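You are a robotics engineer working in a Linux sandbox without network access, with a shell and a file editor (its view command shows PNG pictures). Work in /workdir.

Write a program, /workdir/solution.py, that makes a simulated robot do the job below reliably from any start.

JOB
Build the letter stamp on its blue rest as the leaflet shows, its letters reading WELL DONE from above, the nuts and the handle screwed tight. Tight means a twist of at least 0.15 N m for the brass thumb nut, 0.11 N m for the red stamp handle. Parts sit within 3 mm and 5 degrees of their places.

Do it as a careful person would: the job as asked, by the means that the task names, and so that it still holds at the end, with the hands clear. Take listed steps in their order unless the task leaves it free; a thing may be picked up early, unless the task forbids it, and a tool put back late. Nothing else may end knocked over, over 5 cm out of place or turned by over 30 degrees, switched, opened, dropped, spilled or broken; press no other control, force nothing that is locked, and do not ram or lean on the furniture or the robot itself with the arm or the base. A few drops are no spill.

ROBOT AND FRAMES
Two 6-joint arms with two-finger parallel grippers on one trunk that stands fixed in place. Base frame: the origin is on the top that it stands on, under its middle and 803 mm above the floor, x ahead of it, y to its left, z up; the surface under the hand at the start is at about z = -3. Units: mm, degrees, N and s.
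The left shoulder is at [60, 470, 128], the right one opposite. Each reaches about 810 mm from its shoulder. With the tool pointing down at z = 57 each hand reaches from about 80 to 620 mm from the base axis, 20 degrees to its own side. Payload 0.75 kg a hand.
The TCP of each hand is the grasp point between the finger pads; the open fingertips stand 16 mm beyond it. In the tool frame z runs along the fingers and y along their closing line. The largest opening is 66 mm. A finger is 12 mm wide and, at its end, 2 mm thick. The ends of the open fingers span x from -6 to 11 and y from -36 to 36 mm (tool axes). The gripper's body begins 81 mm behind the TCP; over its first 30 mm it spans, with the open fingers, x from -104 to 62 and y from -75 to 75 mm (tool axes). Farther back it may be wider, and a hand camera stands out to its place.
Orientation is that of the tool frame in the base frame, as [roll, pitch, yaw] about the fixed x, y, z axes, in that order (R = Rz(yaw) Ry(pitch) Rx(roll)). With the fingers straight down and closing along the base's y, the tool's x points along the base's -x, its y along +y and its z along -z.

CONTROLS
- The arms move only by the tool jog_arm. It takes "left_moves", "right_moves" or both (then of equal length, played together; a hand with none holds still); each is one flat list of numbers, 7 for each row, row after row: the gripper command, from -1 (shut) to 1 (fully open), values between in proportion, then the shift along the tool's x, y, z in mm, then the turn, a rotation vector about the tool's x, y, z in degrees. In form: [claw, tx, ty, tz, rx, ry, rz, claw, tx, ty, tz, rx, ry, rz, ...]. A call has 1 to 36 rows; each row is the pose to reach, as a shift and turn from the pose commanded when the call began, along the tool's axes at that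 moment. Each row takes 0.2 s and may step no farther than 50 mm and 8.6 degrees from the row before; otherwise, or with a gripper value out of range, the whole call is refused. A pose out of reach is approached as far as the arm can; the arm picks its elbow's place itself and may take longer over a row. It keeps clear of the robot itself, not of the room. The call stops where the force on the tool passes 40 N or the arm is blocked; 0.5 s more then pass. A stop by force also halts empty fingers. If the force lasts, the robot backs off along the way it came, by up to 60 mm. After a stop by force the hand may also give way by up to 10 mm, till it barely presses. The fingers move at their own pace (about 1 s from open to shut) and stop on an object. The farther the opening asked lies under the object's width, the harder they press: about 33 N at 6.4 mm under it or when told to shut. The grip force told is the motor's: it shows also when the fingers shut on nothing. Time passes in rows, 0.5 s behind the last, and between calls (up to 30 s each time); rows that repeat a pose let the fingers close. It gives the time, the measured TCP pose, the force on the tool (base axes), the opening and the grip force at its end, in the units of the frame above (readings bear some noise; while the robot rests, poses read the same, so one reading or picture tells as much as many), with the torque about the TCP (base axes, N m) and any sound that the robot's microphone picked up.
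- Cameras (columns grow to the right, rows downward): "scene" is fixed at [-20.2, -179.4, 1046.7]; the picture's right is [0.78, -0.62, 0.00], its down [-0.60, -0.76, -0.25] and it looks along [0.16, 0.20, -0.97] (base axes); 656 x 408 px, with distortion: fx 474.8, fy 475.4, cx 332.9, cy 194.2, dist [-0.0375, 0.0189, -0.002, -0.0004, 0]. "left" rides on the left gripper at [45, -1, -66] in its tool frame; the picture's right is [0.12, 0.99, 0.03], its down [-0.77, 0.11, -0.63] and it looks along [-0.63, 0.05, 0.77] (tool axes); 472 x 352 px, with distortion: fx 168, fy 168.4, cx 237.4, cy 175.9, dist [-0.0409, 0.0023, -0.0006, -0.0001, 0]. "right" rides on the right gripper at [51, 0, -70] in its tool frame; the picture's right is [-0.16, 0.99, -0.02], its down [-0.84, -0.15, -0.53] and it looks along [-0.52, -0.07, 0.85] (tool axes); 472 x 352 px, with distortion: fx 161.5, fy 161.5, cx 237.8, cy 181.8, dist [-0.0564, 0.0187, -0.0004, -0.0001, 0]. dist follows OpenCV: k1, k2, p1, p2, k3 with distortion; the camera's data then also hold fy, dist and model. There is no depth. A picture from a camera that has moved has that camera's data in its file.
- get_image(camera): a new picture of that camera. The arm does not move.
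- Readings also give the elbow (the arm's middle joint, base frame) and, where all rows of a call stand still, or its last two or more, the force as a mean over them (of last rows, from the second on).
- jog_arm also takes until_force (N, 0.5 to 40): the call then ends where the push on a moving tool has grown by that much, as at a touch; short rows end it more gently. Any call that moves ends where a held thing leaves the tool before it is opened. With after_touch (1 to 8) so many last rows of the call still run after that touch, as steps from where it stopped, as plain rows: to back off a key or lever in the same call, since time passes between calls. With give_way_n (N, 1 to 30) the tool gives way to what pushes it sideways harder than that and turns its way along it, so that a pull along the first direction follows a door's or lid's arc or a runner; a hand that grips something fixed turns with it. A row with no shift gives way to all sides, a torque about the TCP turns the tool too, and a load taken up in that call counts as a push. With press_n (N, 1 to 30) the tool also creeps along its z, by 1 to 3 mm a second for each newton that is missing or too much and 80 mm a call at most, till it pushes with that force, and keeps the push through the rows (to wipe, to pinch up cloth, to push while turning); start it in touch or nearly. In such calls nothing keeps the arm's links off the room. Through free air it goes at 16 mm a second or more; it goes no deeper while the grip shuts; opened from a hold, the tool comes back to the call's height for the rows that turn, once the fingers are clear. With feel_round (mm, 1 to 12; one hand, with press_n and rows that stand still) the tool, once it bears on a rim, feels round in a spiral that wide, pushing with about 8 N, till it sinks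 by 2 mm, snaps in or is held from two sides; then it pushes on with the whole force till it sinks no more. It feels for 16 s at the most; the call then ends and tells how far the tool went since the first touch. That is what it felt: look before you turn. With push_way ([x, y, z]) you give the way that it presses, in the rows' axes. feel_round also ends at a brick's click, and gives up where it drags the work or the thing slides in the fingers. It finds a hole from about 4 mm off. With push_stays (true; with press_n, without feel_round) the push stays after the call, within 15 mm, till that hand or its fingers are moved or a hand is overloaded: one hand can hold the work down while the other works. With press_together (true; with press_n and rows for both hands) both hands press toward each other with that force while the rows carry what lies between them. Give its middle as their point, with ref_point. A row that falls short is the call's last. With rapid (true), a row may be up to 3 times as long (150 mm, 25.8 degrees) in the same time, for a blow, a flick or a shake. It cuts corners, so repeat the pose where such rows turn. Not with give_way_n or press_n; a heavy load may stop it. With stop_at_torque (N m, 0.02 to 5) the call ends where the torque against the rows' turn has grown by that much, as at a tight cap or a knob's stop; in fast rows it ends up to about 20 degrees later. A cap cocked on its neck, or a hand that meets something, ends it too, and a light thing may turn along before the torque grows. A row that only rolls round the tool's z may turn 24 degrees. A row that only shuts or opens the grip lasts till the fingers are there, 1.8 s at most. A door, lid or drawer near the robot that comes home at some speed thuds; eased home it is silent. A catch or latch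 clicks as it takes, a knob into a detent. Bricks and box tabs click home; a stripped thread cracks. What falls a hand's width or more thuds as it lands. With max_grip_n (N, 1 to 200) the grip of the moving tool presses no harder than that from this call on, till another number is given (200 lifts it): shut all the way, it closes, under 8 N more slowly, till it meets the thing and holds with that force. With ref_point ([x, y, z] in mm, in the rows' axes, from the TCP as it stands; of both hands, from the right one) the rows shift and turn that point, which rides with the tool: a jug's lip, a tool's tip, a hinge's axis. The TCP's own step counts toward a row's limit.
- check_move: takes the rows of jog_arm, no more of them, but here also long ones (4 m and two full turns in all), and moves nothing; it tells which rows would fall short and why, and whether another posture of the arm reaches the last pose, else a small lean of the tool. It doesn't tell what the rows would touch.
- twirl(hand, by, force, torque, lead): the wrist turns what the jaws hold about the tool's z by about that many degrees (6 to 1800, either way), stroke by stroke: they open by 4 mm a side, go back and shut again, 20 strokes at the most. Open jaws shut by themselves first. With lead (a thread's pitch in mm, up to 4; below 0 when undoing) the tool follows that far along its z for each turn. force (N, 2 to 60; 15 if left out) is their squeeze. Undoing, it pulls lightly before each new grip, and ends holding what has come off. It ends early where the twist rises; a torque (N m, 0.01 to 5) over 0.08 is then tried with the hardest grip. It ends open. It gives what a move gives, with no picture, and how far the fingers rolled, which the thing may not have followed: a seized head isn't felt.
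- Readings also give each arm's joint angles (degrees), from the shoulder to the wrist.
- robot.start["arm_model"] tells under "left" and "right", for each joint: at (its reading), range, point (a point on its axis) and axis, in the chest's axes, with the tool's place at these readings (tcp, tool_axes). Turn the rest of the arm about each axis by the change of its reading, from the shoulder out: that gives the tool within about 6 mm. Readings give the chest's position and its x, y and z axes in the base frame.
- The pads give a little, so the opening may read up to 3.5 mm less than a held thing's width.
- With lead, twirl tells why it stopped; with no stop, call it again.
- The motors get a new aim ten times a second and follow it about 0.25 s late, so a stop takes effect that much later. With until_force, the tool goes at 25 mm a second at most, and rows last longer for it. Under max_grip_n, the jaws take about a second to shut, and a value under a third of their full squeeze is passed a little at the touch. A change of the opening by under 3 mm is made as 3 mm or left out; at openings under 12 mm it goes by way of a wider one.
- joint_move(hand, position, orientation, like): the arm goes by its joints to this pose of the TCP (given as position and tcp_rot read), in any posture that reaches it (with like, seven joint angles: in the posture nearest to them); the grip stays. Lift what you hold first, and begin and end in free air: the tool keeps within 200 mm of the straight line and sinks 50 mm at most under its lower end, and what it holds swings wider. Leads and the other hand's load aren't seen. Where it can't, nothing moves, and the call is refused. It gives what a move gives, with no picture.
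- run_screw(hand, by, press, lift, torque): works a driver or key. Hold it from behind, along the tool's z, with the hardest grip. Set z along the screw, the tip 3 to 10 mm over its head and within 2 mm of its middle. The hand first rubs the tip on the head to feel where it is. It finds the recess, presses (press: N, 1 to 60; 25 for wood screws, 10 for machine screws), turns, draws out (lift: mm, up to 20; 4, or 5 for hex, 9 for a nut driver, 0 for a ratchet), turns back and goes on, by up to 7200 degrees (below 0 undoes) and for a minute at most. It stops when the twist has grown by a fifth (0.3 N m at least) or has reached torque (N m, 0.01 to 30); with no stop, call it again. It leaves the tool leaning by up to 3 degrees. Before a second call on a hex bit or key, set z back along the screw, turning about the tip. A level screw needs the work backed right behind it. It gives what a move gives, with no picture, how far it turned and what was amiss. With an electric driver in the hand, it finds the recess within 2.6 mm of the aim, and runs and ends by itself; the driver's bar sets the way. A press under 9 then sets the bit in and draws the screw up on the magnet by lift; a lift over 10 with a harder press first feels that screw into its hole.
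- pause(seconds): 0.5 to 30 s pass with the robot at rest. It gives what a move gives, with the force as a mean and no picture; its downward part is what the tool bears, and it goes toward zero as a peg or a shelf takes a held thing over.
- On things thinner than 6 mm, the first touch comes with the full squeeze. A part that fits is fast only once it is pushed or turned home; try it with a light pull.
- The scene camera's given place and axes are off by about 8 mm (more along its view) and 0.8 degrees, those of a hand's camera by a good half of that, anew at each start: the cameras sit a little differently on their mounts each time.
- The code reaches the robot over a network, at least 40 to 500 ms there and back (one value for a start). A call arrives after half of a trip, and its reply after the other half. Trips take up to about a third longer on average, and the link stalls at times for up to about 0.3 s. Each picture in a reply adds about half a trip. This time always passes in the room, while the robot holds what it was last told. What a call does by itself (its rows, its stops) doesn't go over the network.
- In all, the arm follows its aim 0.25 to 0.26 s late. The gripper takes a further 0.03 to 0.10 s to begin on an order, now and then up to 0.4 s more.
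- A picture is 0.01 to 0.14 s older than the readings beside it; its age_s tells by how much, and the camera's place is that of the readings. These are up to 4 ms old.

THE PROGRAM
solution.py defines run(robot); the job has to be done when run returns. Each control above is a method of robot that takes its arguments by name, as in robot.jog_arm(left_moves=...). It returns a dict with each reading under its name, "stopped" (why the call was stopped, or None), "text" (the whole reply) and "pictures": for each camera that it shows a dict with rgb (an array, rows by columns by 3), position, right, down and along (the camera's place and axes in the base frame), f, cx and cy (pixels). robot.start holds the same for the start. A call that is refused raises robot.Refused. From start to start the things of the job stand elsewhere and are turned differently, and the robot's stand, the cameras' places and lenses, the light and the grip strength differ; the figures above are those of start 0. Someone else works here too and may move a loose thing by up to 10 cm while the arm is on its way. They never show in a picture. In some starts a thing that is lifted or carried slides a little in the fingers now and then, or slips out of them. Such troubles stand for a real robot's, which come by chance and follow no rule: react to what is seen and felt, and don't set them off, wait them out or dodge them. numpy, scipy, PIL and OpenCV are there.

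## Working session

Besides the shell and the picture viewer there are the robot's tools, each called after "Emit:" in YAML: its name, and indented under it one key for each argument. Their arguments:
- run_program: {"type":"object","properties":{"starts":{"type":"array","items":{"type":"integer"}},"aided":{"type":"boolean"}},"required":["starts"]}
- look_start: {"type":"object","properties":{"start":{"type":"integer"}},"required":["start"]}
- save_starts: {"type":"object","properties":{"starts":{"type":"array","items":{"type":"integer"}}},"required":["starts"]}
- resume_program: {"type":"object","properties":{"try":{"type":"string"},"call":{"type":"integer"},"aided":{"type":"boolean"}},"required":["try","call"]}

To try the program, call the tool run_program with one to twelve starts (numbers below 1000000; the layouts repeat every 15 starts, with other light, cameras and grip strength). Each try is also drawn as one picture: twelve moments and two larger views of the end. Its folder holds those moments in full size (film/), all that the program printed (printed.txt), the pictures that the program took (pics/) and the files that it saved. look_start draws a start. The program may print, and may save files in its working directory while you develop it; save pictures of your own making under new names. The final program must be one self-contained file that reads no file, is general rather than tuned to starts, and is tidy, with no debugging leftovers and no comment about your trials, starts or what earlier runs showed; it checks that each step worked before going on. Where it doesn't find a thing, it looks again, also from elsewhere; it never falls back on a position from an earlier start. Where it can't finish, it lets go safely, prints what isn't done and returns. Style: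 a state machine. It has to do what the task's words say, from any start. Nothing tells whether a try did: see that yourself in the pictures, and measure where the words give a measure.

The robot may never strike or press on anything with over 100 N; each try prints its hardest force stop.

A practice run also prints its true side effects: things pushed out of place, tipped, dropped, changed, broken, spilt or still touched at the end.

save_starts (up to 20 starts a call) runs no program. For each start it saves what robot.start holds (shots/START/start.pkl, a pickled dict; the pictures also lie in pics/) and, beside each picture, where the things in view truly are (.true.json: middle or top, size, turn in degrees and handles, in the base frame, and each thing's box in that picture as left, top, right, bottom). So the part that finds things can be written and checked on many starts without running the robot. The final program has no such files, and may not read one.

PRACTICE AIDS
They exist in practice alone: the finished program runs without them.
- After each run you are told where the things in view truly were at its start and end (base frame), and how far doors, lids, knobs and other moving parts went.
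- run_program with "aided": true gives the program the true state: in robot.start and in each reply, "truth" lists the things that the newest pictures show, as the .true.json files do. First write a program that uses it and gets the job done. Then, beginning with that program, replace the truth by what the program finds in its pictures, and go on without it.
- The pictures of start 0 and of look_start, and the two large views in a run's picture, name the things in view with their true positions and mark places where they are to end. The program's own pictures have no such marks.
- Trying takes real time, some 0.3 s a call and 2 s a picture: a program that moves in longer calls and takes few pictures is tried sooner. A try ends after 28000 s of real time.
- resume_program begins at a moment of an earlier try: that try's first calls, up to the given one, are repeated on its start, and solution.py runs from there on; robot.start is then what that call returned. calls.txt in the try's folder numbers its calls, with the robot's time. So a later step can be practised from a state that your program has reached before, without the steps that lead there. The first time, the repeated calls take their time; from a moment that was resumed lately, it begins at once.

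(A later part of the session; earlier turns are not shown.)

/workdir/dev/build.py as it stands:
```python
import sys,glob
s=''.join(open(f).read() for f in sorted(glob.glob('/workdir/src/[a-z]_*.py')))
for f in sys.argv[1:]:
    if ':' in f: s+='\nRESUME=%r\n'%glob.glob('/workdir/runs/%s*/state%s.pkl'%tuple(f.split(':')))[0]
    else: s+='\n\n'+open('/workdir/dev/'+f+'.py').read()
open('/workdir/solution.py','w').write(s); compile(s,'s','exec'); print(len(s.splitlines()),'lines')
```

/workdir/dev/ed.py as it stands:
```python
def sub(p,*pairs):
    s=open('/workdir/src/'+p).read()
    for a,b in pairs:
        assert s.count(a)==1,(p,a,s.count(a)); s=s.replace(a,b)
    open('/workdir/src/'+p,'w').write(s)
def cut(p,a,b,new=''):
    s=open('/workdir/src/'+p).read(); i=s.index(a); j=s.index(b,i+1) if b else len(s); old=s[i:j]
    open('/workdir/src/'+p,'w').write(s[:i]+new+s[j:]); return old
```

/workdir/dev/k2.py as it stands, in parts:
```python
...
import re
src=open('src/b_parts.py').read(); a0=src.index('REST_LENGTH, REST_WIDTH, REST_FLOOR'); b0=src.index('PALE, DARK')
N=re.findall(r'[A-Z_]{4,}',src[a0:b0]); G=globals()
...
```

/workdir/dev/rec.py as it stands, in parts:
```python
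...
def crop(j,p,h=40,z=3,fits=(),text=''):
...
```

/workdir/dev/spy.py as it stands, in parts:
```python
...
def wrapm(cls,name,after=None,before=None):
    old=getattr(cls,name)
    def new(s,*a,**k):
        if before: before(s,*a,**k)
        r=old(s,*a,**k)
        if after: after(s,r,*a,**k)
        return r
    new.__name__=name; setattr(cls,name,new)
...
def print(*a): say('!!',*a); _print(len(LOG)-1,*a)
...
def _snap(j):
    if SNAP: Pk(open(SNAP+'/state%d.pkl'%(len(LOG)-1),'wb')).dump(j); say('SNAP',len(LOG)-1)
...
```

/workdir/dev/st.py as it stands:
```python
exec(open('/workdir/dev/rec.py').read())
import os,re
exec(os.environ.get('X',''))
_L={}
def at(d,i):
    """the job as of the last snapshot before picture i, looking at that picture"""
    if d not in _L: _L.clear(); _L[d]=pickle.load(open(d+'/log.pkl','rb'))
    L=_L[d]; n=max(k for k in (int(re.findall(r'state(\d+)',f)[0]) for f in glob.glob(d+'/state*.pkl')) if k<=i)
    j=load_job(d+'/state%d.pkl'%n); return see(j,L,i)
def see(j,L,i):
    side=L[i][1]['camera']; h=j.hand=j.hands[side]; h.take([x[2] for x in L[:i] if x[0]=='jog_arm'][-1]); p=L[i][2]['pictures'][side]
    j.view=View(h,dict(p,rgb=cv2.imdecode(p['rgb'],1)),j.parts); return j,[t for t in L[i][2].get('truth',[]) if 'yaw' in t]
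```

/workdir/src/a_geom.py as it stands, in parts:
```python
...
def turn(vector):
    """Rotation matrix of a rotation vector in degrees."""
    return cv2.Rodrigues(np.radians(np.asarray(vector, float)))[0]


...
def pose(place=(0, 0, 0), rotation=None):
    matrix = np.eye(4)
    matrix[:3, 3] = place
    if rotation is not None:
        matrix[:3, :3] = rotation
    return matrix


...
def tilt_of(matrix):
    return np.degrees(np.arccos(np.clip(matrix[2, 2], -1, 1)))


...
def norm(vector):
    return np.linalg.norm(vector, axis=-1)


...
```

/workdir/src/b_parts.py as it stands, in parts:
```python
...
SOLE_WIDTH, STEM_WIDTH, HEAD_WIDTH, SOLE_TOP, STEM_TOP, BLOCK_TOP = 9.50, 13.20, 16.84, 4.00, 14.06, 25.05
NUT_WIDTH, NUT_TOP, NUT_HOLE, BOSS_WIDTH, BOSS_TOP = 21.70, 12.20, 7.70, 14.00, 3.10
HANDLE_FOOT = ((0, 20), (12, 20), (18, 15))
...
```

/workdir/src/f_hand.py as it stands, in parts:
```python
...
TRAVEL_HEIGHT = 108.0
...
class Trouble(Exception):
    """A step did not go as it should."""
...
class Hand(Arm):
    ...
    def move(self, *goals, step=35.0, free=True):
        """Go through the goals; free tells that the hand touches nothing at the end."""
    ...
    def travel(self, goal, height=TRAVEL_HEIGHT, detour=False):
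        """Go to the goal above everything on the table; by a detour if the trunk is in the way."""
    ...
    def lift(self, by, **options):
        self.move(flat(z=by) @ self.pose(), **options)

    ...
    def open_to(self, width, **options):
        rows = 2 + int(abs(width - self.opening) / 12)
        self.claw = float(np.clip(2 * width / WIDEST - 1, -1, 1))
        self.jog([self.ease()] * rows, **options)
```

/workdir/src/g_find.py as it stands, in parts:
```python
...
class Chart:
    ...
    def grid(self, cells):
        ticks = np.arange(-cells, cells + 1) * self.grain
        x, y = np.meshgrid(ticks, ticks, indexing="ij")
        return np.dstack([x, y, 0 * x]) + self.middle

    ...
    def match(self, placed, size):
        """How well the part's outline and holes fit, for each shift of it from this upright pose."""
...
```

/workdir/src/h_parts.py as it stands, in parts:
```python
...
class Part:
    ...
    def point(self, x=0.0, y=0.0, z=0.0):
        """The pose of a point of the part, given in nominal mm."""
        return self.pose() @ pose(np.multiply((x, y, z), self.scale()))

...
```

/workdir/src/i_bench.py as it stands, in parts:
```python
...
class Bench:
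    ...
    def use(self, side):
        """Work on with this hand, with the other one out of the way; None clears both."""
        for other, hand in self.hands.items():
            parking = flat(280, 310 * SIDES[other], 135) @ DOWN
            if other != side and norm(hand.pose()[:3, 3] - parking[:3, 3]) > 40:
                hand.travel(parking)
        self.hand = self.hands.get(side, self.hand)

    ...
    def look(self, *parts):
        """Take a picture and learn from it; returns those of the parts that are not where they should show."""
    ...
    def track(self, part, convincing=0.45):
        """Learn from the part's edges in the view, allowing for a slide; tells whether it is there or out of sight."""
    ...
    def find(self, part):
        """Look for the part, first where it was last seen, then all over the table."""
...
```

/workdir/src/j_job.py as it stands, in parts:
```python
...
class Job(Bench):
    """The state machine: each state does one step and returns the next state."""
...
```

```bash
cd /workdir && cat dev/ev.py dev/evall.sh; cat dev/lib.py | head -20
```

```text
# ev.py [-v] runs... : runs the recorded events through the present estimator
exec(open('/workdir/dev/rec.py').read())
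import collections,os
exec(os.environ.get('X',''))
def truth_pose(part,T):
    c=part.pose()[:2,3]; ts=where(part.name,T)
    if not ts: return None
    t=min(ts,key=lambda t:norm(t['centre'][:2]-c))
    if norm(t['centre'][:2]-c)>25: return None
    return t
def evaluate(run,verbose=False,stop=None):
    d=sorted(glob.glob(f'/workdir/runs/{run}*'))[0]; L=pickle.load(open(d+'/log.pkl','rb')); EV=pickle.load(open(d+'/trace.pkl','rb'))
    class R:
        start=L[0][2]
        def get_image(s,camera): p=L[R.i][2]['pictures'][camera]; return {'pictures':{camera:dict(p,rgb=cv2.imdecode(p['rgb'],1))}}
    j=Job(R()); F=[]; old=Fit.__init__; S=collections.defaultdict(list); FITS=[]; out=[]; last={}
    def init(f,*a): old(f,*a); F.append(f)
    Fit.__init__=init
    for n,e in enumerate(EV):
        if e[0]=='take': j.hands[e[1]].take(L[e[2]][2]); j.hands[e[1]].reply=L[e[2]][2]
        elif e[0]=='put':
            p=j.parts[e[1]]; c=j.table if e[2]=='table' else j.hands[e[2]] if isinstance(e[2],str) else j.parts[e[2]]; off=e[4]
            if isinstance(c,Hand): off=pose((inv(c.pose())@p.pose())[:3,3]*(1,0,1),off[:3,:3])
            p.put(c,e[3],off,e[5]); last[p]=e
        elif e[0]=='place': p=j.parts[e[1]]; p.rise=e[2]; p.put_in_place()
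        elif e[0]=='jostle': j.part=j.parts[e[1]]; j.jostle(*e[2:])
        elif e[0]=='found':
            p=j.parts[e[1]]; fit=Fit(j.view,p)
            if not fit.count: continue
            if not p.large: fit.floor[6]=4
            if tilt_of(p.pose())<1: j.belief.loosen(p,(30,30,0,0,0,10))
            fit.accept()
        elif e[0]=='look':
            if e[2]>=len(L) or L[e[2]][0]!='get_image' or (stop and e[2]>stop): break
            for p,k in zip(j.parts,e[5]):
                if not k: p.carrier=None
            j.hand=j.hands[e[1]]; R.i=e[2]; p=j.part=j.parts[e[4]]; F.clear(); ps=[j.parts[k] for k in e[3]]
            if 0 in e[3] and len(ps)>1: ps=list(dict.fromkeys(ps[:e[3].index(0)]+j.stamp()+[x for x in ps if x is p or not(j.plate.placed and x in(j.frame,j.plate))]))
            miss=j.look(*ps); T=[t for t in L[e[2]][2].get('truth',[]) if 'yaw' in t]
            s='%d %s '%(e[2],e[6][:12])+' '.join('%s:%d/%.2f/%.1f'%(f.thing.name[-1] if 'letter' in f.thing.name else f.thing.name[:2],f.count,f.support,f.surprise) for f in F if f.count and f.thing.name!='fingers')
            for f in {f.thing:f for f in F[::-1] if f.count}.values(): S[f.thing.name[:2]].append((f.support,f.surprise,f.thing in miss))
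            for f in F:
                if f.count: FITS.append((e[2],f.thing.name+str(id(f.thing)),np.float16(f.edges.pixels),np.float16(f.weights/f.edges.trust)))
            if miss: s+=' MISSING '+','.join(m.name for m in miss)
            if p.base and p.known and p.base.known and norm(p.off_place())<60 and p in ps:
                s+=' off %s'%p.off_place().round(1); a,b=truth_pose(p,T),truth_pose(p.base,T)
                if a and b:
                    B=flat(*b['centre'][:2],0,b['yaw']+180*(abs(wrap(b['yaw']-yaw_of(p.base.pose())))>90))
                    true=apply(inv(B),a['centre'])[:2]-np.array(p.home[:2])*p.scale(); s+=' true %s'%true.round(1)
                    if not p.placed or p.large: S['e_'+p.name[:2]].append((norm(true-p.off_place()[:2]),))
            if j.frame.placed and j.rest in ps:
                a,b=truth_pose(j.frame,T),truth_pose(j.rest,T)
                if a and b: x=norm(np.subtract(a['centre'],b['centre'])[:2]-(j.frame.pose()-j.rest.pose())[:2,3]); S['e_onrest'].append((x,)); s+=' fr %.1f'%x
            out.append(s+' s=%.3f'%p.scale())
    Fit.__init__=old; open(d+'/ev.txt','w').write('\n'.join(out)+'\n'); pickle.dump(FITS,open(d+'/evfits.pkl','wb'))
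    print(run[-2:],*['%s %.2f/%.1f/%d'%(k,*np.mean(S[k],0)[:2],np.sum(S[k],0)[2]) for k in('re','fr','st','pl','le','nu','ha') if S[k]],'|',*['%s %.1f/%.1f'%(k[2:],np.mean(S[k]),np.max(S[k])) for k in sorted(S) if k[0]=='e'],'s=%.3f'%j.rest.scale())
    return j
if __name__=='__main__':
    for a in sys.argv[1:]: evaluate(a.split(':')[0],stop=int(a.split(':')[1]) if ':' in a else None)
export OMP_NUM_THREADS=1
python /workdir/dev/ev.py 024_start20 024_start21 032_start29 > /tmp/e1 2>&1 &
python /workdir/dev/ev.py 024_start22 032_start34:498 032_start38:530 > /tmp/e2 2>&1; wait; cat /tmp/e1 /tmp/e2
import glob,pickle,sys,time
for _f in sorted(glob.glob('/workdir/src/[a-y]_*.py')): exec(compile(open(_f).read(),_f,'exec'))
np.set_printoptions(suppress=True,precision=2,linewidth=200)
def canvas(pic,z=2): return cv2.resize((255*np.clip(pic.rgb[...,::-1]/np.percentile(pic.rgb,99.5),0,1)**.8).astype(np.uint8),None,fx=z,fy=z,interpolation=cv2.INTER_CUBIC)
def draw(im,fit,z=2):
    if not fit.count: return
    for u,w in zip(fit.edges.pixels,fit.weights/fit.edges.trust): cv2.circle(im,tuple(int(x) for x in np.rint((u+.5)*z-.5)),1,(0,255,0) if w>.3 else (255,0,255),-1)
def grid(ims,cols,out='/workdir/v/a.png'):
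    ims=list(ims)
    while len(ims)%cols: ims.append(np.zeros_like(ims[0]))
    cv2.imwrite(out,np.vstack([np.hstack(ims[i:i+cols]) for i in range(0,len(ims),cols)]))
```

```bash
cd /workdir && export OMP_NUM_THREADS=1; R="041_start60 041_start62 042_start69 042_start70"; (X='NUT_HOLE=6.4;BOSS_WIDTH=12' timeout 570 python dev/ev.py $R > /tmp/e1 2>&1 &) ; timeout 570 python dev/ev.py $R > /tmp/e2 2>&1; sleep 5; cat /tmp/e1 /tmp/e2
```

```text
60 re 0.65/2.2/1 fr 0.83/1.7/0 st 0.61/2.2/0 pl 0.66/1.7/0 le 0.83/1.6/0 nu 0.78/1.6/0 ha 0.57/1.8/0 | fr 1.1/1.5 ha 0.3/0.5 le 0.6/1.3 nu 0.5/1.3 onrest 0.8/1.5 pl 1.0/1.4 s=0.973
62 re 0.67/1.7/0 fr 0.83/1.5/0 st 0.65/2.5/0 pl 0.71/1.8/0 le 0.81/1.4/0 nu 0.78/1.8/0 ha 0.60/2.0/0 | fr 0.4/0.9 ha 0.6/0.7 le 0.8/1.3 nu 0.8/1.5 onrest 0.8/1.7 pl 0.5/0.6 s=0.973
69 re 0.70/1.8/0 fr 0.78/1.4/0 st 0.65/2.5/0 pl 0.72/2.1/0 le 0.79/1.4/0 nu 0.83/1.7/0 ha 0.72/2.3/0 | fr 0.7/1.0 ha 0.7/1.5 le 0.5/1.1 nu 1.0/2.1 onrest 0.8/2.1 pl 0.2/0.4 s=1.000
70 re 0.73/1.7/0 fr 0.83/1.5/1 st 0.73/2.2/1 pl 0.79/1.9/0 le 0.85/1.4/0 nu 0.77/1.6/0 ha 0.68/2.4/0 | fr 0.6/0.7 ha 1.0/1.3 le 0.5/1.2 nu 0.8/1.2 onrest 0.7/2.2 pl 1.0/1.2 s=0.994
60 re 0.65/2.2/1 fr 0.83/1.7/0 st 0.61/2.2/0 pl 0.66/1.7/0 le 0.83/1.6/0 nu 0.78/1.6/0 ha 0.57/1.8/0 | fr 1.1/1.5 ha 0.3/0.5 le 0.6/1.3 nu 0.5/1.3 onrest 0.8/1.5 pl 1.0/1.4 s=0.973
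62 re 0.67/1.7/0 fr 0.83/1.5/0 st 0.65/2.5/0 pl 0.71/1.8/0 le 0.81/1.4/0 nu 0.78/1.8/0 ha 0.60/2.0/0 | fr 0.4/0.9 ha 0.6/0.7 le 0.8/1.3 nu 0.8/1.5 onrest 0.8/1.7 pl 0.5/0.6 s=0.973
69 re 0.70/1.8/0 fr 0.78/1.4/0 st 0.65/2.5/0 pl 0.72/2.1/0 le 0.79/1.4/0 nu 0.83/1.7/0 ha 0.72/2.3/0 | fr 0.7/1.0 ha 0.7/1.5 le 0.5/1.1 nu 1.0/2.1 onrest 0.8/2.1 pl 0.2/0.4 s=1.000
70 re 0.73/1.7/0 fr 0.83/1.5/1 st 0.73/2.2/1 pl 0.79/1.9/0 le 0.85/1.4/0 nu 0.77/1.6/0 ha 0.68/2.4/0 | fr 0.6/0.7 ha 1.0/1.3 le 0.5/1.2 nu 0.8/1.2 onrest 0.7/2.2 pl 1.0/1.2 s=0.994
```

```bash
cd /workdir && export OMP_NUM_THREADS=1; R="041_start60 041_start62 042_start69 042_start70"; (X='NUT_HOLE=6.4;BOSS_WIDTH=12;Nut.shape=nut_shape()' timeout 570 python dev/ev.py $R > /tmp/e1 2>&1 &) ; X='NUT_HOLE=7.7;BOSS_WIDTH=12;Nut.shape=nut_shape()' timeout 570 python dev/ev.py $R > /tmp/e2 2>&1; sleep 8; cat /tmp/e1 /tmp/e2 | grep -o "nu [0-9./]*" | paste - -
```

```text
nu 0.65/1.6/0	nu 0.6/1.3
nu 0.64/1.8/0	nu 0.9/1.6
nu 0.69/1.7/0	nu 0.9/2.1
nu 0.65/1.8/0	nu 0.8/1.4
nu 0.78/1.6/0	nu 0.6/1.3
nu 0.78/1.8/0	nu 0.8/1.5
nu 0.83/1.7/0	nu 1.0/2.1
nu 0.77/1.6/0	nu 0.8/1.2
```

```bash
cd /workdir && python - <<'E'
exec(open('/workdir/dev/ed.py').read())
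sub('b_parts.py',("21.70, 12.20, 7.70, 14.00, 3.10","21.70, 12.20, 7.70, 12.00, 3.10"))
E
cat > dev/xh.py <<'E'
# drop a nut again and again
rng=np.random.default_rng(int(_time.time()*1000)%9999); N=[0]
_init=Job.__init__
def init(j,r):
    _init(j,r); j.all_steps=j.steps
Job.__init__=init
def tru(j):
    p=j.part; c=p.pose()[:2,3] if p.known else p.hint
    T=[t for t in TRUTH[0] if 'thumb nut' in t['name'] and 'centre' in t]
    t=min(T,key=lambda t:norm(t['centre'][:2]-c),default=None)
    return t and (t['centre'],t['tilt'])
def choose(j):
    _snap(j)
    for j.part in (j.frame,j.plate,j.nuts[1],j.nuts[0]):
        if not j.part.known:
            j.find(j.part)
            if j.part.hint is not None: _print(len(LOG)-1,'found',fm(j.part.point(z=6)[:3,3],0),'tilt %.0f'%tilt_of(j.part.pose()),'true',tru(j))
    if _time.time()-T0>1150: return j.finish
    j.use('right'); return j.grasp
T0=_time.time()
Job.choose=choose
def carry(j):
    p=j.part; h=j.hand; h.lift(25,step=12); N[0]+=1; p.troubles=0; p.set_downs=0; p.failed_grips=[]
    g=h.pose(); g[2,3]=TRAVEL_HEIGHT; h.move(g); j.look(p); _print(len(LOG)-1,'held tilt %.0f'%tilt_of(p.pose()),tru(j))
    g[:2,3]=rng.uniform((60,-300),(260,-140)); h.travel(g)
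    h.move(pose(g[:3,3],turn((rng.uniform(-25,25),rng.uniform(-25,25),0))@g[:3,:3]))
    h.open_to(p.opening); h.move(g); raise Trouble('dropped')
Job.carry=carry
def _sd(j): _print(len(LOG)-1,'set down')
wrapm(Job,'set_down',None,_sd)
Job.gets_home=lambda j,g:True
E
python dev/build.py spy xh
```

```text
2007 lines
```

Emit:
run_program:
  starts: [60,61,62,68,69,70]
  aided: true

```text
start 60: the program ran to its end; ended at 326 s after 143 calls; force stops 0; side effects: none; picture: runs/043_start60/film.png
truly, at the start (base frame, mm): blue stamp rest middle [206.0, -38.0, 8.0], turned -110.0 degrees; white letter frame middle [72.0, -256.0, 33.0], turned 95.0 degrees; red letter block middle [139.0, 132.0, 18.0], turned 102.0 degrees; yellow letter block middle [78.0, 195.0, 18.0], turned 102.0 degrees; green letter block middle [124.0, 205.0, 18.0], turned 102.0 degrees; green letter block middle [116.0, 242.0, 18.0], turned 108.0 degrees; blue letter block middle [131.0, 168.0, 18.0], turned -75.0 degrees; orange letter block middle [93.0, 122.0, 18.0], turned 18.0 degrees; purple letter block middle [108.0, 279.0, 18.0], turned -168.0 degrees; yellow letter block middle [62.0, 269.0, 18.0], turned 102.0 degrees; brown back plate middle [150.0, -249.0, 22.0], turned 95.0 degrees; brass thumb nut middle [17.0, -215.0, 11.0], turned -69.0 degrees; brass thumb nut middle [17.0, -316.0, 11.0], turned 168.0 degrees; red stamp handle middle [17.0, -272.0, 26.0], turned 123.0 degrees; letter stamp leaflet middle [549.0, -12.0, 126.0], turned -96.0 degrees; blank white sheet middle [296.0, 299.0, -2.0], its own corners [[213.0, 397.0, 0.0], [231.0, 188.0, 1.0], [379.0, 200.0, -2.0], [361.0, 410.0, -2.0]], 100% lying open
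truly, at the end (base frame, mm): 
truly, parts that move: red ink pad lid turns from 0 (shut) to 178 (open) degrees: -0 at the start, -0 to -0 on the way, -0 at the end
12 rest: the rest is no longer where it stood
68 held tilt 0 ([18.0, -316.0, 93.0], 1)
72 nut: dropped
81 found (235 -269 0) tilt 0 true ([230.0, -269.0, 4.0], 179)
90 held tilt 0 ([229.0, -268.0, 96.0], 180)
94 nut: dropped
141 found (69 273 -6) tilt 0 true None
                                                                 ~~~~~~~~~~~~~~^^^^^^^^^^^^^^^^^^^^^^^^^^^^^^^^^^^^
  File "solution.py", line 798, in cramped
    tool = self.linkage.chain(angles)[0]
           ~~~~~~~~~~~~~~~~~~^^^^^^^^
  File "solution.py", line 472, in chain
    for axis, point, angle in zip(self.axes, self.points, angles - self.at):
                                                          ~~~~~~~^~~~~~~~~
TypeError: unsupported operand type(s) for -: 'NoneType' and 'float'

calls 144 pics 59 (276 49) real 359 cpu 31

start 61: the program ran to its end; ended at 205 s after 103 calls; force stops 0; side effects: none; picture: runs/043_start61/film.png
truly, at the start (base frame, mm): blue stamp rest middle [217.0, -26.0, 7.0], turned -96.0 degrees; white letter frame middle [77.0, -248.0, 33.0], turned 101.0 degrees; red letter block middle [88.0, 172.0, 18.0], turned 8.0 degrees; yellow letter block middle [85.0, 210.0, 18.0], turned 95.0 degrees; green letter block middle [37.0, 206.0, 18.0], turned 95.0 degrees; green letter block middle [82.0, 249.0, 18.0], turned -173.0 degrees; blue letter block middle [78.0, 288.0, 18.0], turned 95.0 degrees; orange letter block middle [30.0, 283.0, 18.0], turned 95.0 degrees; purple letter block middle [92.0, 133.0, 18.0], turned 179.0 degrees; yellow letter block middle [43.0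, 129.0, 18.0], turned 178.0 degrees; brown back plate middle [156.0, -233.0, 22.0], turned 101.0 degrees; brass thumb nut middle [5.0, -203.0, 10.0], turned 5.0 degrees; brass thumb nut middle [27.0, -317.0, 10.0], turned 67.0 degrees; red stamp handle middle [21.0, -272.0, 25.0], turned 81.0 degrees; blank white sheet middle [283.0, 326.0, -3.0], its own corners [[197.0, 421.0, -1.0], [222.0, 213.0, 0.0], [369.0, 231.0, -3.0], [344.0, 439.0, -3.0]], 100% lying open; red ink pad lid middle [446.0, 346.0, 9.0], turned to -0.0 degrees (shut 0.0, open 178.0)
truly, at the end (base frame, mm): blue stamp rest middle [217.0, -26.0, 7.0], turned -96.0 degrees; white letter frame middle [76.0, -249.0, 33.0], turned 102.0 degrees; red letter block middle [88.0, 172.0, 18.0], turned 8.0 degrees; yellow letter block middle [85.0, 210.0, 18.0], turned 95.0 degrees; green letter block middle [37.0, 206.0, 18.0], turned 95.0 degrees; green letter block middle [82.0, 249.0, 18.0], turned -173.0 degrees; blue letter block middle [78.0, 288.0, 18.0], turned 95.0 degrees; orange letter block middle [30.0, 283.0, 18.0], turned 95.0 degrees; purple letter block middle [92.0, 133.0, 18.0], turned 179.0 degrees; yellow letter block middle [43.0, 129.0, 18.0], turned 178.0 degrees; brown back plate middle [160.0, -234.0, 22.0], turned 96.0 degrees; brass thumb nut middle [103.0, -171.0, 15.0], turned 8.0 degrees; brass thumb nut middle [27.0, -317.0, 10.0], turned 66.0 degrees; red stamp handle middle [21.0, -272.0, 25.0], turned 81.0 degrees; blank white sheet middle [283.0, 326.0, -3.0], its own corners [[197.0, 421.0, -1.0], [222.0, 213.0, 0.0], [369.0, 231.0, -3.0], [344.0, 439.0, -3.0]], 100% lying open; stamped sheet middle [347.0, -344.0, -3.0], its own corners [[244.0, -243.0, -1.0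], [250.0, -456.0, -3.0], [454.0, -448.0, 0.0], [443.0, -233.0, -3.0]], 100% lying open
truly, parts that move: red ink pad lid turns from 0 (shut) to 178 (open) degrees: -0 at the start, -0 to -0 on the way, -0 at the end
52 held tilt 0 ([5.0, -203.0, 93.0], 0)
56 nut: dropped
65 found (110 -182 12) tilt 0 true ([106.0, -181.0, 13.0], 24)
71 nut: the fingers did not close on it
102 found (92 212 -3) tilt 0 true ([103.0, -171.0, 15.0], 90)
                                                                 ~~~~~~~~~~~~~~^^^^^^^^^^^^^^^^^^^^^^^^^^^^^^^^^^^^
  File "solution.py", line 798, in cramped
    tool = self.linkage.chain(angles)[0]
           ~~~~~~~~~~~~~~~~~~^^^^^^^^
  File "solution.py", line 472, in chain
    for axis, point, angle in zip(self.axes, self.points, angles - self.at):
                                                          ~~~~~~~^~~~~~~~~
TypeError: unsupported operand type(s) for -: 'NoneType' and 'float'

calls 104 pics 43 (176 30) real 227 cpu 17

start 62: the program ran to its end; ended at 600 s after 280 calls; force stops 3, the hardest at 49 N; side effects: none; picture: runs/043_start62/film.png
truly, at the start (base frame, mm): blue stamp rest middle [155.0, -11.0, 9.0], turned -80.0 degrees; white letter frame middle [108.0, -255.0, 33.0], turned 86.0 degrees; red letter block middle [132.0, 178.0, 19.0], turned -93.0 degrees; yellow letter block middle [82.0, 289.0, 19.0], turned 89.0 degrees; green letter block middle [86.0, 139.0, 19.0], turned -4.0 degrees; green letter block middle [131.0, 216.0, 19.0], turned -94.0 degrees; blue letter block middle [129.0, 291.0, 19.0], turned 92.0 degrees; orange letter block middle [130.0, 253.0, 19.0], turned -83.0 degrees; purple letter block middle [84.0, 214.0, 19.0], turned -87.0 degrees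; yellow letter block middle [133.0, 141.0, 19.0], turned 179.0 degrees; brown back plate middle [194.0, -262.0, 23.0], turned 82.0 degrees; brass thumb nut middle [52.0, -195.0, 12.0], turned -77.0 degrees; brass thumb nut middle [46.0, -321.0, 12.0], turned 143.0 degrees; red stamp handle middle [48.0, -251.0, 26.0], turned 4.0 degrees; blank white sheet middle [273.0, 325.0, -2.0], its own corners [[187.0, 420.0, 1.0], [212.0, 212.0, 2.0], [359.0, 229.0, -2.0], [334.0, 438.0, -2.0]], 100% lying open; letter stamp leaflet middle [543.0, 44.0, 129.0], turned -80.0 degrees
truly, at the end (base frame, mm): blue stamp rest middle [231.0, -40.0, 9.0], turned -78.0 degrees; white letter frame middle [96.0, -258.0, 33.0], turned 90.0 degrees; red letter block middle [132.0, 178.0, 19.0], turned -93.0 degrees; yellow letter block middle [82.0, 289.0, 19.0], turned 89.0 degrees; green letter block middle [86.0, 139.0, 19.0], turned -4.0 degrees; green letter block middle [131.0, 216.0, 19.0], turned -94.0 degrees; blue letter block middle [129.0, 291.0, 19.0], turned 92.0 degrees; orange letter block middle [130.0, 253.0, 19.0], turned -83.0 degrees; purple letter block middle [84.0, 214.0, 19.0], turned -87.0 degrees; yellow letter block middle [133.0, 141.0, 19.0], turned 179.0 degrees; brown back plate middle [195.0, -270.0, 23.0], turned 92.0 degrees; brass thumb nut middle [133.0, -136.0, 4.0], turned -81.0 degrees; brass thumb nut middle [142.0, -80.0, 9.0], turned -78.0 degrees; red stamp handle middle [49.0, -241.0, 20.0], turned -19.0 degrees; blank white sheet middle [273.0, 325.0, -2.0], its own corners [[187.0, 420.0, 1.0], [212.0, 212.0, 2.0], [359.0, 229.0, -2.0], [334.0, 438.0, -2.0]], 100% lying open; stamped sheet middle [338.0, -348.0, -2.0], its own corners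 [[233.0, -249.0, 1.0], [242.0, -461.0, -2.0], [446.0, -450.0, 2.0], [432.0, -236.0, -2.0]], 100% lying open
truly, parts that move: red ink pad lid turns from 0 (shut) to 178 (open) degrees: -0 at the start, -0 to -0 on the way, -0 at the end
12 rest: the rest is no longer where it stood
70 held tilt 0 ([50.0, -194.0, 95.0], 1)
74 nut: dropped
83 found (176 -124 3) tilt 0 true ([179.0, -126.0, 4.0], 0)
91 held tilt 0 ([179.0, -126.0, 95.0], 0)
95 nut: dropped
104 found (62 -261 8) tilt 0 true ([66.0, -264.0, 12.0], 180)
107 nut: stopped in row 16 (right hand): the force on the tool passed its limit at 48 N (the readings are from after the stop); the commanded pose is now the measured one
117 found (53 -270 10) tilt 0 true ([58.0, -273.0, 12.0], 180)
127 held tilt 0 ([57.0, -274.0, 99.0], 180)
131 nut: dropped
140 found (231 -232 3) tilt 0 true ([234.0, -234.0, 4.0], 0)
148 held tilt 0 ([238.0, -234.0, 94.0], 0)
152 nut: dropped
161 found (152 -283 8) tilt 0 true ([156.0, -286.0, 12.0], 180)
164 nut: stopped in row 14 (right hand): the force on the tool passed its limit at 46 N (the readings are from after the stop); the commanded pose is now the measured one
173 found (152 -283 10) tilt 0 true ([156.0, -286.0, 12.0], 180)
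176 nut: stopped in row 16 (right hand): the force on the tool passed its limit at 49 N (the readings are from after the stop); the commanded pose is now the measured one
185 found (152 -283 10) tilt 0 true ([156.0, -286.0, 12.0], 180)
194 held tilt 0 ([156.0, -284.0, 99.0], 180)
198 nut: dropped
213 found (35 -328 9) tilt 0 true ([39.0, -332.0, 12.0], 0)
221 held tilt 1 ([39.0, -333.0, 95.0], 0)
225 nut: dropped
234 found (134 -185 12) tilt 0 true ([137.0, -188.0, 12.0], 0)
243 held tilt 0 ([137.0, -188.0, 92.0], 0)
247 nut: dropped
278 found (81 299 -7) tilt 0 true ([142.0, -80.0, 9.0], 90)
                                                                 ~~~~~~~~~~~~~~^^^^^^^^^^^^^^^^^^^^^^^^^^^^^^^^^^^^
  File "solution.py", line 798, in cramped
    tool = self.linkage.chain(angles)[0]
           ~~~~~~~~~~~~~~~~~~^^^^^^^^
  File "solution.py", line 472, in chain
    for axis, point, angle in zip(self.axes, self.points, angles - self.at):
                                                          ~~~~~~~^~~~~~~~~
TypeError: unsupported operand type(s) for -: 'NoneType' and 'float'

calls 281 pics 105 (530 83) real 645 cpu 33

start 68: the program ran to its end; ended at 257 s after 128 calls; force stops 0; side effects: none; picture: runs/043_start68/film.png
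truly, at the start (base frame, mm): blue stamp rest middle [190.0, 16.0, 4.0], turned -70.0 degrees; white letter frame middle [69.0, -238.0, 28.0], turned 105.0 degrees; red letter block middle [16.0, 183.0, 14.0], turned 85.0 degrees; yellow letter block middle [75.0, 327.0, 14.0], turned -6.0 degrees; green letter block middle [72.0, 290.0, 14.0], turned 177.0 degrees; green letter block middle [62.0, 179.0, 14.0], turned -10.0 degrees; blue letter block middle [69.0, 253.0, 14.0], turned 85.0 degrees; orange letter block middle [65.0, 216.0, 14.0], turned -179.0 degrees; purple letter block middle [29.0, 331.0, 14.0], turned -2.0 degrees; yellow letter block middle [23.0, 257.0, 14.0], turned -9.0 degrees; brown back plate middle [141.0, -213.0, 18.0], turned 107.0 degrees; brass thumb nut middle [-3.0, -200.0, 7.0], turned 52.0 degrees; brass thumb nut middle [36.0, -317.0, 7.0], turned -167.0 degrees; red stamp handle middle [12.0, -254.0, 21.0], turned -16.0 degrees; letter stamp leaflet middle [501.0, -6.0, 124.0], turned -88.0 degrees; desk lamp middle [471.0, 595.0, 221.0], turned -89.0 degrees
truly, at the end (base frame, mm): blue stamp rest middle [190.0, 16.0, 4.0], turned -70.0 degrees; white letter frame middle [69.0, -238.0, 28.0], turned 105.0 degrees; red letter block middle [16.0, 183.0, 14.0], turned 85.0 degrees; yellow letter block middle [75.0, 327.0, 14.0], turned -6.0 degrees; green letter block middle [72.0, 290.0, 14.0], turned 177.0 degrees; green letter block middle [62.0, 179.0, 14.0], turned -10.0 degrees; blue letter block middle [69.0, 253.0, 14.0], turned 85.0 degrees; orange letter block middle [65.0, 216.0, 14.0], turned -179.0 degrees; purple letter block middle [29.0, 331.0, 14.0], turned -2.0 degrees; yellow letter block middle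 [23.0, 257.0, 14.0], turned -9.0 degrees; brown back plate middle [141.0, -213.0, 18.0], turned 107.0 degrees; brass thumb nut middle [175.0, -475.0, 4.0], turned 76.0 degrees; brass thumb nut middle [36.0, -317.0, 7.0], turned -167.0 degrees; red stamp handle middle [12.0, -254.0, 21.0], turned -16.0 degrees; blank white sheet middle [285.0, 341.0, -6.0], its own corners [[204.0, 440.0, -4.0], [219.0, 231.0, -3.0], [366.0, 242.0, -6.0], [351.0, 451.0, -6.0]], 100% lying open; stamped sheet middle [316.0, -332.0, -6.0], its own corners [[218.0, -226.0, -4.0], [213.0, -438.0, -6.0], [418.0, -440.0, -3.0], [417.0, -225.0, -6.0]], 100% lying open
truly, parts that move: red ink pad lid turns from 0 (shut) to 178 (open) degrees: -0 at the start, -0 to -0 on the way, -0 at the end
93 held tilt 0 ([-4.0, -200.0, 93.0], 0)
97 nut: dropped
126 found (22 260 4) tilt 0 true ([36.0, -317.0, 7.0], 0)
                                                                 ~~~~~~~~~~~~~~^^^^^^^^^^^^^^^^^^^^^^^^^^^^^^^^^^^^
  File "solution.py", line 798, in cramped
    tool = self.linkage.chain(angles)[0]
           ~~~~~~~~~~~~~~~~~~^^^^^^^^
  File "solution.py", line 472, in chain
    for axis, point, angle in zip(self.axes, self.points, angles - self.at):
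                                                          ~~~~~~~^~~~~~~~~
TypeError: unsupported operand type(s) for -: 'NoneType' and 'float'

calls 129 pics 56 (212 41) real 277 cpu 20

start 69: the program ran to its end; ended at 253 s after 112 calls; force stops 0; side effects: none; picture: runs/043_start69/film.png
truly, at the start (base frame, mm): blue stamp rest middle [170.0, -49.0, 10.0], turned -92.0 degrees; white letter frame middle [82.0, -245.0, 35.0], turned 80.0 degrees; red letter block middle [161.0, 95.0, 20.0], turned 178.0 degrees; yellow letter block middle [111.0, 248.0, 20.0], turned 91.0 degrees; green letter block middle [159.0, 248.0, 20.0], turned 91.0 degrees; green letter block middle [160.0, 171.0, 20.0], turned -94.0 degrees; blue letter block middle [112.0, 171.0, 20.0], turned 84.0 degrees; orange letter block middle [160.0, 210.0, 20.0], turned -175.0 degrees; purple letter block middle [113.0, 94.0, 20.0], turned 91.0 degrees; yellow letter block middle [160.0, 133.0, 20.0], turned 6.0 degrees; brown back plate middle [168.0, -261.0, 25.0], turned 78.0 degrees; brass thumb nut middle [20.0, -173.0, 13.0], turned 138.0 degrees; brass thumb nut middle [-4.0, -286.0, 13.0], turned -5.0 degrees; red stamp handle middle [8.0, -229.0, 28.0], turned -96.0 degrees; blank white sheet middle [306.0, 307.0, -1.0], its own corners [[230.0, 411.0, 2.0], [234.0, 201.0, 3.0], [382.0, 203.0, -1.0], [378.0, 413.0, -1.0]], 100% lying open; letter stamp leaflet middle [542.0, 33.0, 122.0], turned -97.0 degrees
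truly, at the end (base frame, mm): blue stamp rest middle [170.0, -49.0, 10.0], turned -92.0 degrees; white letter frame middle [82.0, -245.0, 35.0], turned 80.0 degrees; red letter block middle [161.0, 95.0, 20.0], turned 178.0 degrees; yellow letter block middle [111.0, 248.0, 20.0], turned 91.0 degrees; green letter block middle [159.0, 248.0, 20.0], turned 91.0 degrees; green letter block middle [160.0, 171.0, 20.0], turned -94.0 degrees; blue letter block middle [112.0, 171.0, 20.0], turned 84.0 degrees; orange letter block middle [160.0, 210.0, 20.0], turned -175.0 degrees; purple letter block middle [113.0, 94.0, 20.0], turned 91.0 degrees; yellow letter block middle [160.0, 133.0, 20.0], turned 6.0 degrees; brown back plate middle [167.0, -261.0, 25.0], turned 77.0 degrees; brass thumb nut middle [191.0, -327.0, 5.0], turned 140.0 degrees; brass thumb nut middle [-4.0, -286.0, 13.0], turned -5.0 degrees; red stamp handle middle [8.0, -229.0, 28.0], turned -96.0 degrees; blank white sheet middle [306.0, 307.0, -1.0], its own corners [[230.0, 411.0, 2.0], [234.0, 201.0, 3.0], [382.0, 203.0, -1.0], [378.0, 413.0, -1.0]], 100% lying open; stamped sheet middle [299.0, -366.0, -1.0], its own corners [[208.0, -255.0, 2.0], [191.0, -466.0, -1.0], [395.0, -480.0, 3.0], [407.0, -266.0, -1.0]], 100% lying open
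truly, parts that move: red ink pad lid turns from 0 (shut) to 178 (open) degrees: -0 at the start, -0 to -0 on the way, -0 at the end
56 held tilt 0 ([20.0, -173.0, 95.0], 0)
60 nut: dropped
69 found (80 -238 32) tilt 0 true ([90.0, -237.0, 32.0], 0)
77 held tilt 0 ([89.0, -236.0, 94.0], 0)
81 nut: dropped
110 found (108 253 4) tilt 19 true ([-4.0, -286.0, 13.0], 0)
                                                                 ~~~~~~~~~~~~~~^^^^^^^^^^^^^^^^^^^^^^^^^^^^^^^^^^^^
  File "solution.py", line 798, in cramped
    tool = self.linkage.chain(angles)[0]
           ~~~~~~~~~~~~~~~~~~^^^^^^^^
  File "solution.py", line 472, in chain
    for axis, point, angle in zip(self.axes, self.points, angles - self.at):
                                                          ~~~~~~~^~~~~~~~~
TypeError: unsupported operand type(s) for -: 'NoneType' and 'float'

calls 113 pics 45 (215 38) real 275 cpu 18

start 70: the program ran to its end; ended at 318 s after 149 calls; force stops 0; side effects: none; picture: runs/043_start70/film.png
truly, at the start (base frame, mm): blue stamp rest middle [144.0, -52.0, 2.0], turned -93.0 degrees; white letter frame middle [67.0, -244.0, 27.0], turned 89.0 degrees; red letter block middle [123.0, 171.0, 12.0], turned 9.0 degrees; yellow letter block middle [61.0, 279.0, 12.0], turned 1.0 degrees; green letter block middle [127.0, 133.0, 12.0], turned 97.0 degrees; green letter block middle [118.0, 209.0, 12.0], turned -170.0 degrees; blue letter block middle [113.0, 247.0, 12.0], turned 97.0 degrees; orange letter block middle [80.0, 127.0, 12.0], turned 97.0 degrees; purple letter block middle [108.0, 285.0, 12.0], turned 5.0 degrees; yellow letter block middle [70.0, 203.0, 12.0], turned 12.0 degrees; brown back plate middle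 [169.0, -259.0, 16.0], turned 101.0 degrees; brass thumb nut middle [11.0, -186.0, 5.0], turned -157.0 degrees; brass thumb nut middle [-1.0, -313.0, 5.0], turned 23.0 degrees; red stamp handle middle [-3.0, -255.0, 20.0], turned 167.0 degrees; cream stamp middle [403.0, -577.0, 10.0], turned 79.0 degrees; cream stamp cap middle [403.0, -577.0, -4.0], turned 79.0 degrees
truly, at the end (base frame, mm): blue stamp rest middle [144.0, -52.0, 2.0], turned -93.0 degrees; white letter frame middle [67.0, -244.0, 27.0], turned 89.0 degrees; red letter block middle [123.0, 171.0, 12.0], turned 9.0 degrees; yellow letter block middle [61.0, 279.0, 12.0], turned 1.0 degrees; green letter block middle [127.0, 133.0, 12.0], turned 97.0 degrees; green letter block middle [118.0, 209.0, 12.0], turned -170.0 degrees; blue letter block middle [113.0, 247.0, 12.0], turned 97.0 degrees; orange letter block middle [80.0, 127.0, 12.0], turned 97.0 degrees; purple letter block middle [108.0, 285.0, 12.0], turned 5.0 degrees; yellow letter block middle [70.0, 203.0, 12.0], turned 12.0 degrees; brown back plate middle [195.0, -256.0, 8.0], turned 82.0 degrees; brass thumb nut middle [310.0, -445.0, 2.0], turned 99.0 degrees; brass thumb nut middle [-1.0, -313.0, 5.0], turned 23.0 degrees; red stamp handle middle [-3.0, -256.0, 20.0], turned 167.0 degrees; blank white sheet middle [307.0, 286.0, -9.0], its own corners [[226.0, 386.0, -6.0], [240.0, 176.0, -5.0], [387.0, 186.0, -9.0], [374.0, 395.0, -9.0]], 100% lying open; stamped sheet middle [334.0, -391.0, -9.0], its own corners [[233.0, -288.0, -6.0], [235.0, -500.0, -9.0], [440.0, -496.0, -5.0], [433.0, -282.0, -9.0]], 100% lying open
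truly, parts that move: red ink pad lid turns from 0 (shut) to 178 (open) degrees: -0 at the start, -0 to -0 on the way, -0 at the end
64 held tilt 0 ([11.0, -186.0, 93.0], 0)
68 nut: dropped
77 found (230 -344 -1) tilt 0 true ([232.0, -345.0, -2.0], 1)
85 held tilt 1 ([234.0, -348.0, 89.0], 0)
89 nut: dropped
98 found (66 -158 -2) tilt 0 true ([72.0, -159.0, -1.0], 13)
106 held tilt 1 ([74.0, -160.0, 95.0], 14)
110 nut: dropped
147 found (60 208 -13) tilt 0 true ([-1.0, -313.0, 5.0], 0)
                                                                 ~~~~~~~~~~~~~~^^^^^^^^^^^^^^^^^^^^^^^^^^^^^^^^^^^^
  File "solution.py", line 798, in cramped
    tool = self.linkage.chain(angles)[0]
           ~~~~~~~~~~~~~~~~~~^^^^^^^^
  File "solution.py", line 472, in chain
    for axis, point, angle in zip(self.axes, self.points, angles - self.at):
                                                          ~~~~~~~^~~~~~~~~
TypeError: unsupported operand type(s) for -: 'NoneType' and 'float'

calls 150 pics 60 (285 46) real 355 cpu 25
```

```bash
cd /workdir && export OMP_NUM_THREADS=1 && cat > dev/n5.py <<'E'
exec(open('/workdir/dev/st.py').read())
import io
OUT=[]
for d in sorted(glob.glob('/workdir/runs/03[59]*')+glob.glob('/workdir/runs/04*')):
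    if not os.path.exists(d+'/say.txt'): continue
    for line in open(d+'/say.txt'):
        m=re.match(r' look (\d+).*\| guess (\d\.\d+)@(-?\d+),(-?\d+).* nu:',line)
        if not m: continue
        i=int(m[1]); spot=np.array([float(m[3]),float(m[4])])
        try: j,T=at(d,i)
        except Exception as e: continue
        j.track(j.view.fingers,0.75); part=j.nuts[1]
        for n in j.nuts: n.carrier=None
        T=[t for t in T if 'centre' in t and max(t['size'][:2])<60]
        t=min(T,key=lambda t:norm(np.array(t['centre'][:2])-spot),default=None)
        name=(t['name'][:5],t.get('tilt')) if t and norm(np.array(t['centre'][:2])-spot)<18 else ('none',0)
        for h in j.hands.values(): h.reply=None
        OUT.append((d[-11:-8]+'_'+d[-2:],i,name,spot,j))
pickle.dump(OUT,open('/tmp/nuts.pkl','wb'))
ims=[crop(j,(*spot,12),20,3,[],'%s %d %s%s'%(r[4:],i,n[0][0],n[1])) for r,i,n,spot,j in OUT if r[:3]=='043' and (n[0]!='brass' or n[1]>5)]
print(len(OUT),len(ims)); grid(ims,9)
E
python dev/n5.py; grep -l "slipped" runs/0[2-4]*/printed.txt | xargs grep -m3 "slipped"
```

```text
111 31
68 frame: it slipped out of the fingers
139 letter W: it slipped out of the fingers
```

View /workdir/v/a.png

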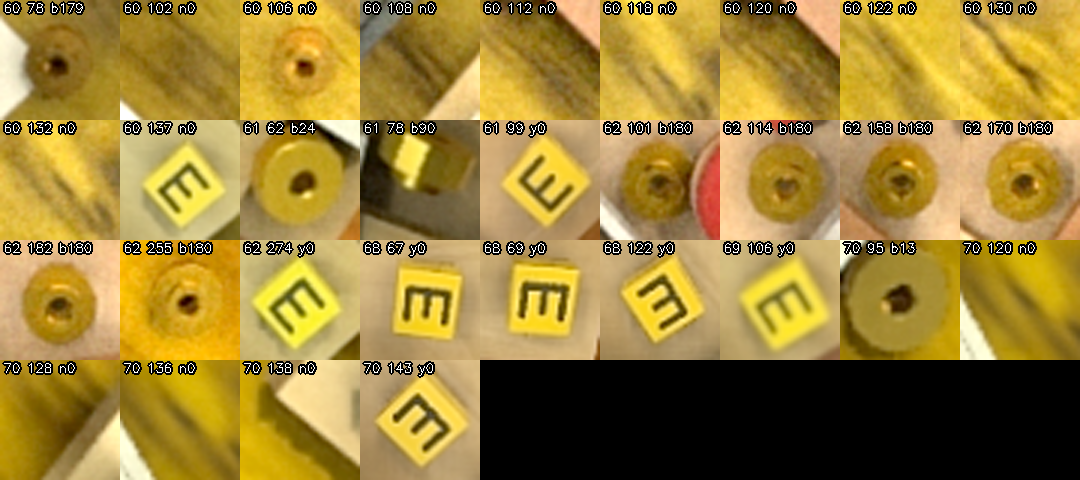

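```bash
cd /workdir && for f in runs/0[2-4]*/printed.txt; do grep -H -v "^calls\|dropped\|found\|held\|set down\|^ \|^$\|Error\|stamp is built" $f | cut -c6-130; done | sed 's/printed.txt://' | grep -v "^043" | grep -i "left the\|slip\|leaves\|no longer\|lost" | head -40; ls -d runs/0[2-4]* | wc -l
```

```text
024_start22/466 nut: it is no longer where it lay
027_start23/68 frame: it slipped out of the fingers
027_start23/139 letter W: it slipped out of the fingers
029_start23/331 letter E: it is no longer where it lay
029_start23/364 letter E: it is no longer where it lay
029_start23/404 letter E: it is no longer where it lay
029_start23/442 letter E: it is no longer where it lay
032_start29/409 nut: the rest is no longer where it stood
032_start29/425 nut: the rest is no longer where it stood
032_start29/441 nut: the rest is no longer where it stood
032_start34/66 frame: the rest is no longer where it stood
032_start34/689 nut: the rest is no longer where it stood
032_start34/705 nut: the rest is no longer where it stood
039_start56/106 frame: the rest is no longer where it stood
041_start63/12 rest: the rest is no longer where it stood
042_start65/12 rest: the rest is no longer where it stood
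042_start68/649 nut: it is no longer where it lay
50
```

```bash
cd /workdir && for f in runs/02[4-9]*/printed.txt runs/03[2-9]*/printed.txt runs/04[0-2]*/printed.txt; do grep -H -v "^calls\|dropped\|found\|held \|set down\|^ \|^$\|Error\|stamp is built" $f | cut -c6-150; done | sed 's/printed.txt://' | grep -i "stopped in\|did not close" | head -30; sed -n 615,636p runs/042_start68/say.txt | cut -c1-170
```

```text
024_start22/462 nut: the fingers did not close on it
027_start23/168 letter W: stopped in row 6 (left hand): the force on the tool passed its limit at 56 N (the readings are from after t
027_start23/201 letter W: stopped in row 5 (left hand): the force on the tool passed its limit at 52 N (the readings are from after t
027_start23/215 letter W: stopped in row 8 (left hand): the force on the tool passed its limit at 49 N (the readings are from after t
027_start23/229 letter W: stopped in row 9 (left hand): the force on the tool passed its limit at 45 N (the readings are from after t
027_start23/245 letter W: stopped in row 6 (left hand): the force on the tool passed its limit at 50 N (the readings are from after t
027_start23/259 letter W: stopped in row 8 (left hand): the force on the tool passed its limit at 50 N (the readings are from after t
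029_start23/421 letter E: the fingers did not close on it
032_start29/403 nut: stopped in row 12 (right hand): the force on the tool passed its limit at 40 N (the readings are from after the 
032_start29/405 nut: stopped in row 10 (right hand): the force on the tool passed its limit at 44 N (the readings are from after the 
032_start29/421 nut: stopped in row 12 (right hand): the force on the tool passed its limit at 40 N (the readings are from after the 
032_start29/437 nut: stopped in row 11 (right hand): the force on the tool passed its limit at 40 N (the readings are from after the 
032_start29/444 nut: stopped in row 11 (right hand): the force on the tool passed its limit at 44 N (the readings are from after the 
032_start34/594 nut: stopped in row 12 (right hand): the force on the tool passed its limit at 48 N (the readings are from after the 
032_start34/685 nut: stopped in row 9 (right hand): the force on the tool passed its limit at 46 N (the readings are from after the s
032_start34/701 nut: stopped in row 10 (right hand): the force on the tool passed its limit at 49 N (the readings are from after the 
032_start34/708 nut: stopped in row 9 (right hand): the force on the tool passed its limit at 49 N (the readings are from after the s
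036_start49/534 nut: stopped in row 13 (right hand): the force on the tool passed its limit at 40 N (the readings are from after the 
042_start65/518 nut: stopped in row 4 (right hand): the force on the tool passed its limit at 46 N (the readings are from after the s
  claw 507 37 37.2 0.1
  go 508 r (166 67 100) err (-0.2 -1.5 -1.0) 0.2 F (0 -0 -3) j7 -120
 look 509 re:241/0.53/1.7 re:241/0.53/0.9 st:149/0.47/4.1 st:149/0.47/4.6 nu:67/0.73/1.6 pl:176/0.52/5.4 off (0.1 0.0 0.1) fz (0.1 -0.0 -0.1)
SNAP 509
GRASP nut t=1002 s=0.961
  grip yaw 105 lean 0 cramped 0
  go 511 r (36 -313 48) err (2.1 1.3 1.6) 0.3 F (-0 0 1) j7 -7
 look 512 nu:60/0.72/1.0
  go 513 r (34 -314 36) err (-0.2 0.1 -0.2) 0.4 F (0 1 2) j7 -6
  go 514 r (35 -314 21) err (0.8 -0.3 -0.3) 0.5 F (-1 0 2) j7 -6
 look 515 nu:69/0.75/1.0
  claw 516 0 21.1 33.1
CARRY nut t=1018 s=0.961
  is_fast False
  go 517 r (34 -315 44) err (-0.6 -0.6 -1.1) 0.6 F (-1 0 -3) j7 -6
   # 518 {'stopped': 'stopped in row 7 (right hand): the held thing left the tool; the commanded pose '}
!! nut: stopped in row 7 (right hand): the held thing left the tool; the commanded pose is now the measured one
RECOVER nut t=1022 s=0.961
  claw 519 37 36.9 0.0
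  go 520 r (34 -316 108) err (0.0 -0.9 -0.4) 0.2 F (0 0 -3) j7 -5
SNAP 520
FIND nut
```

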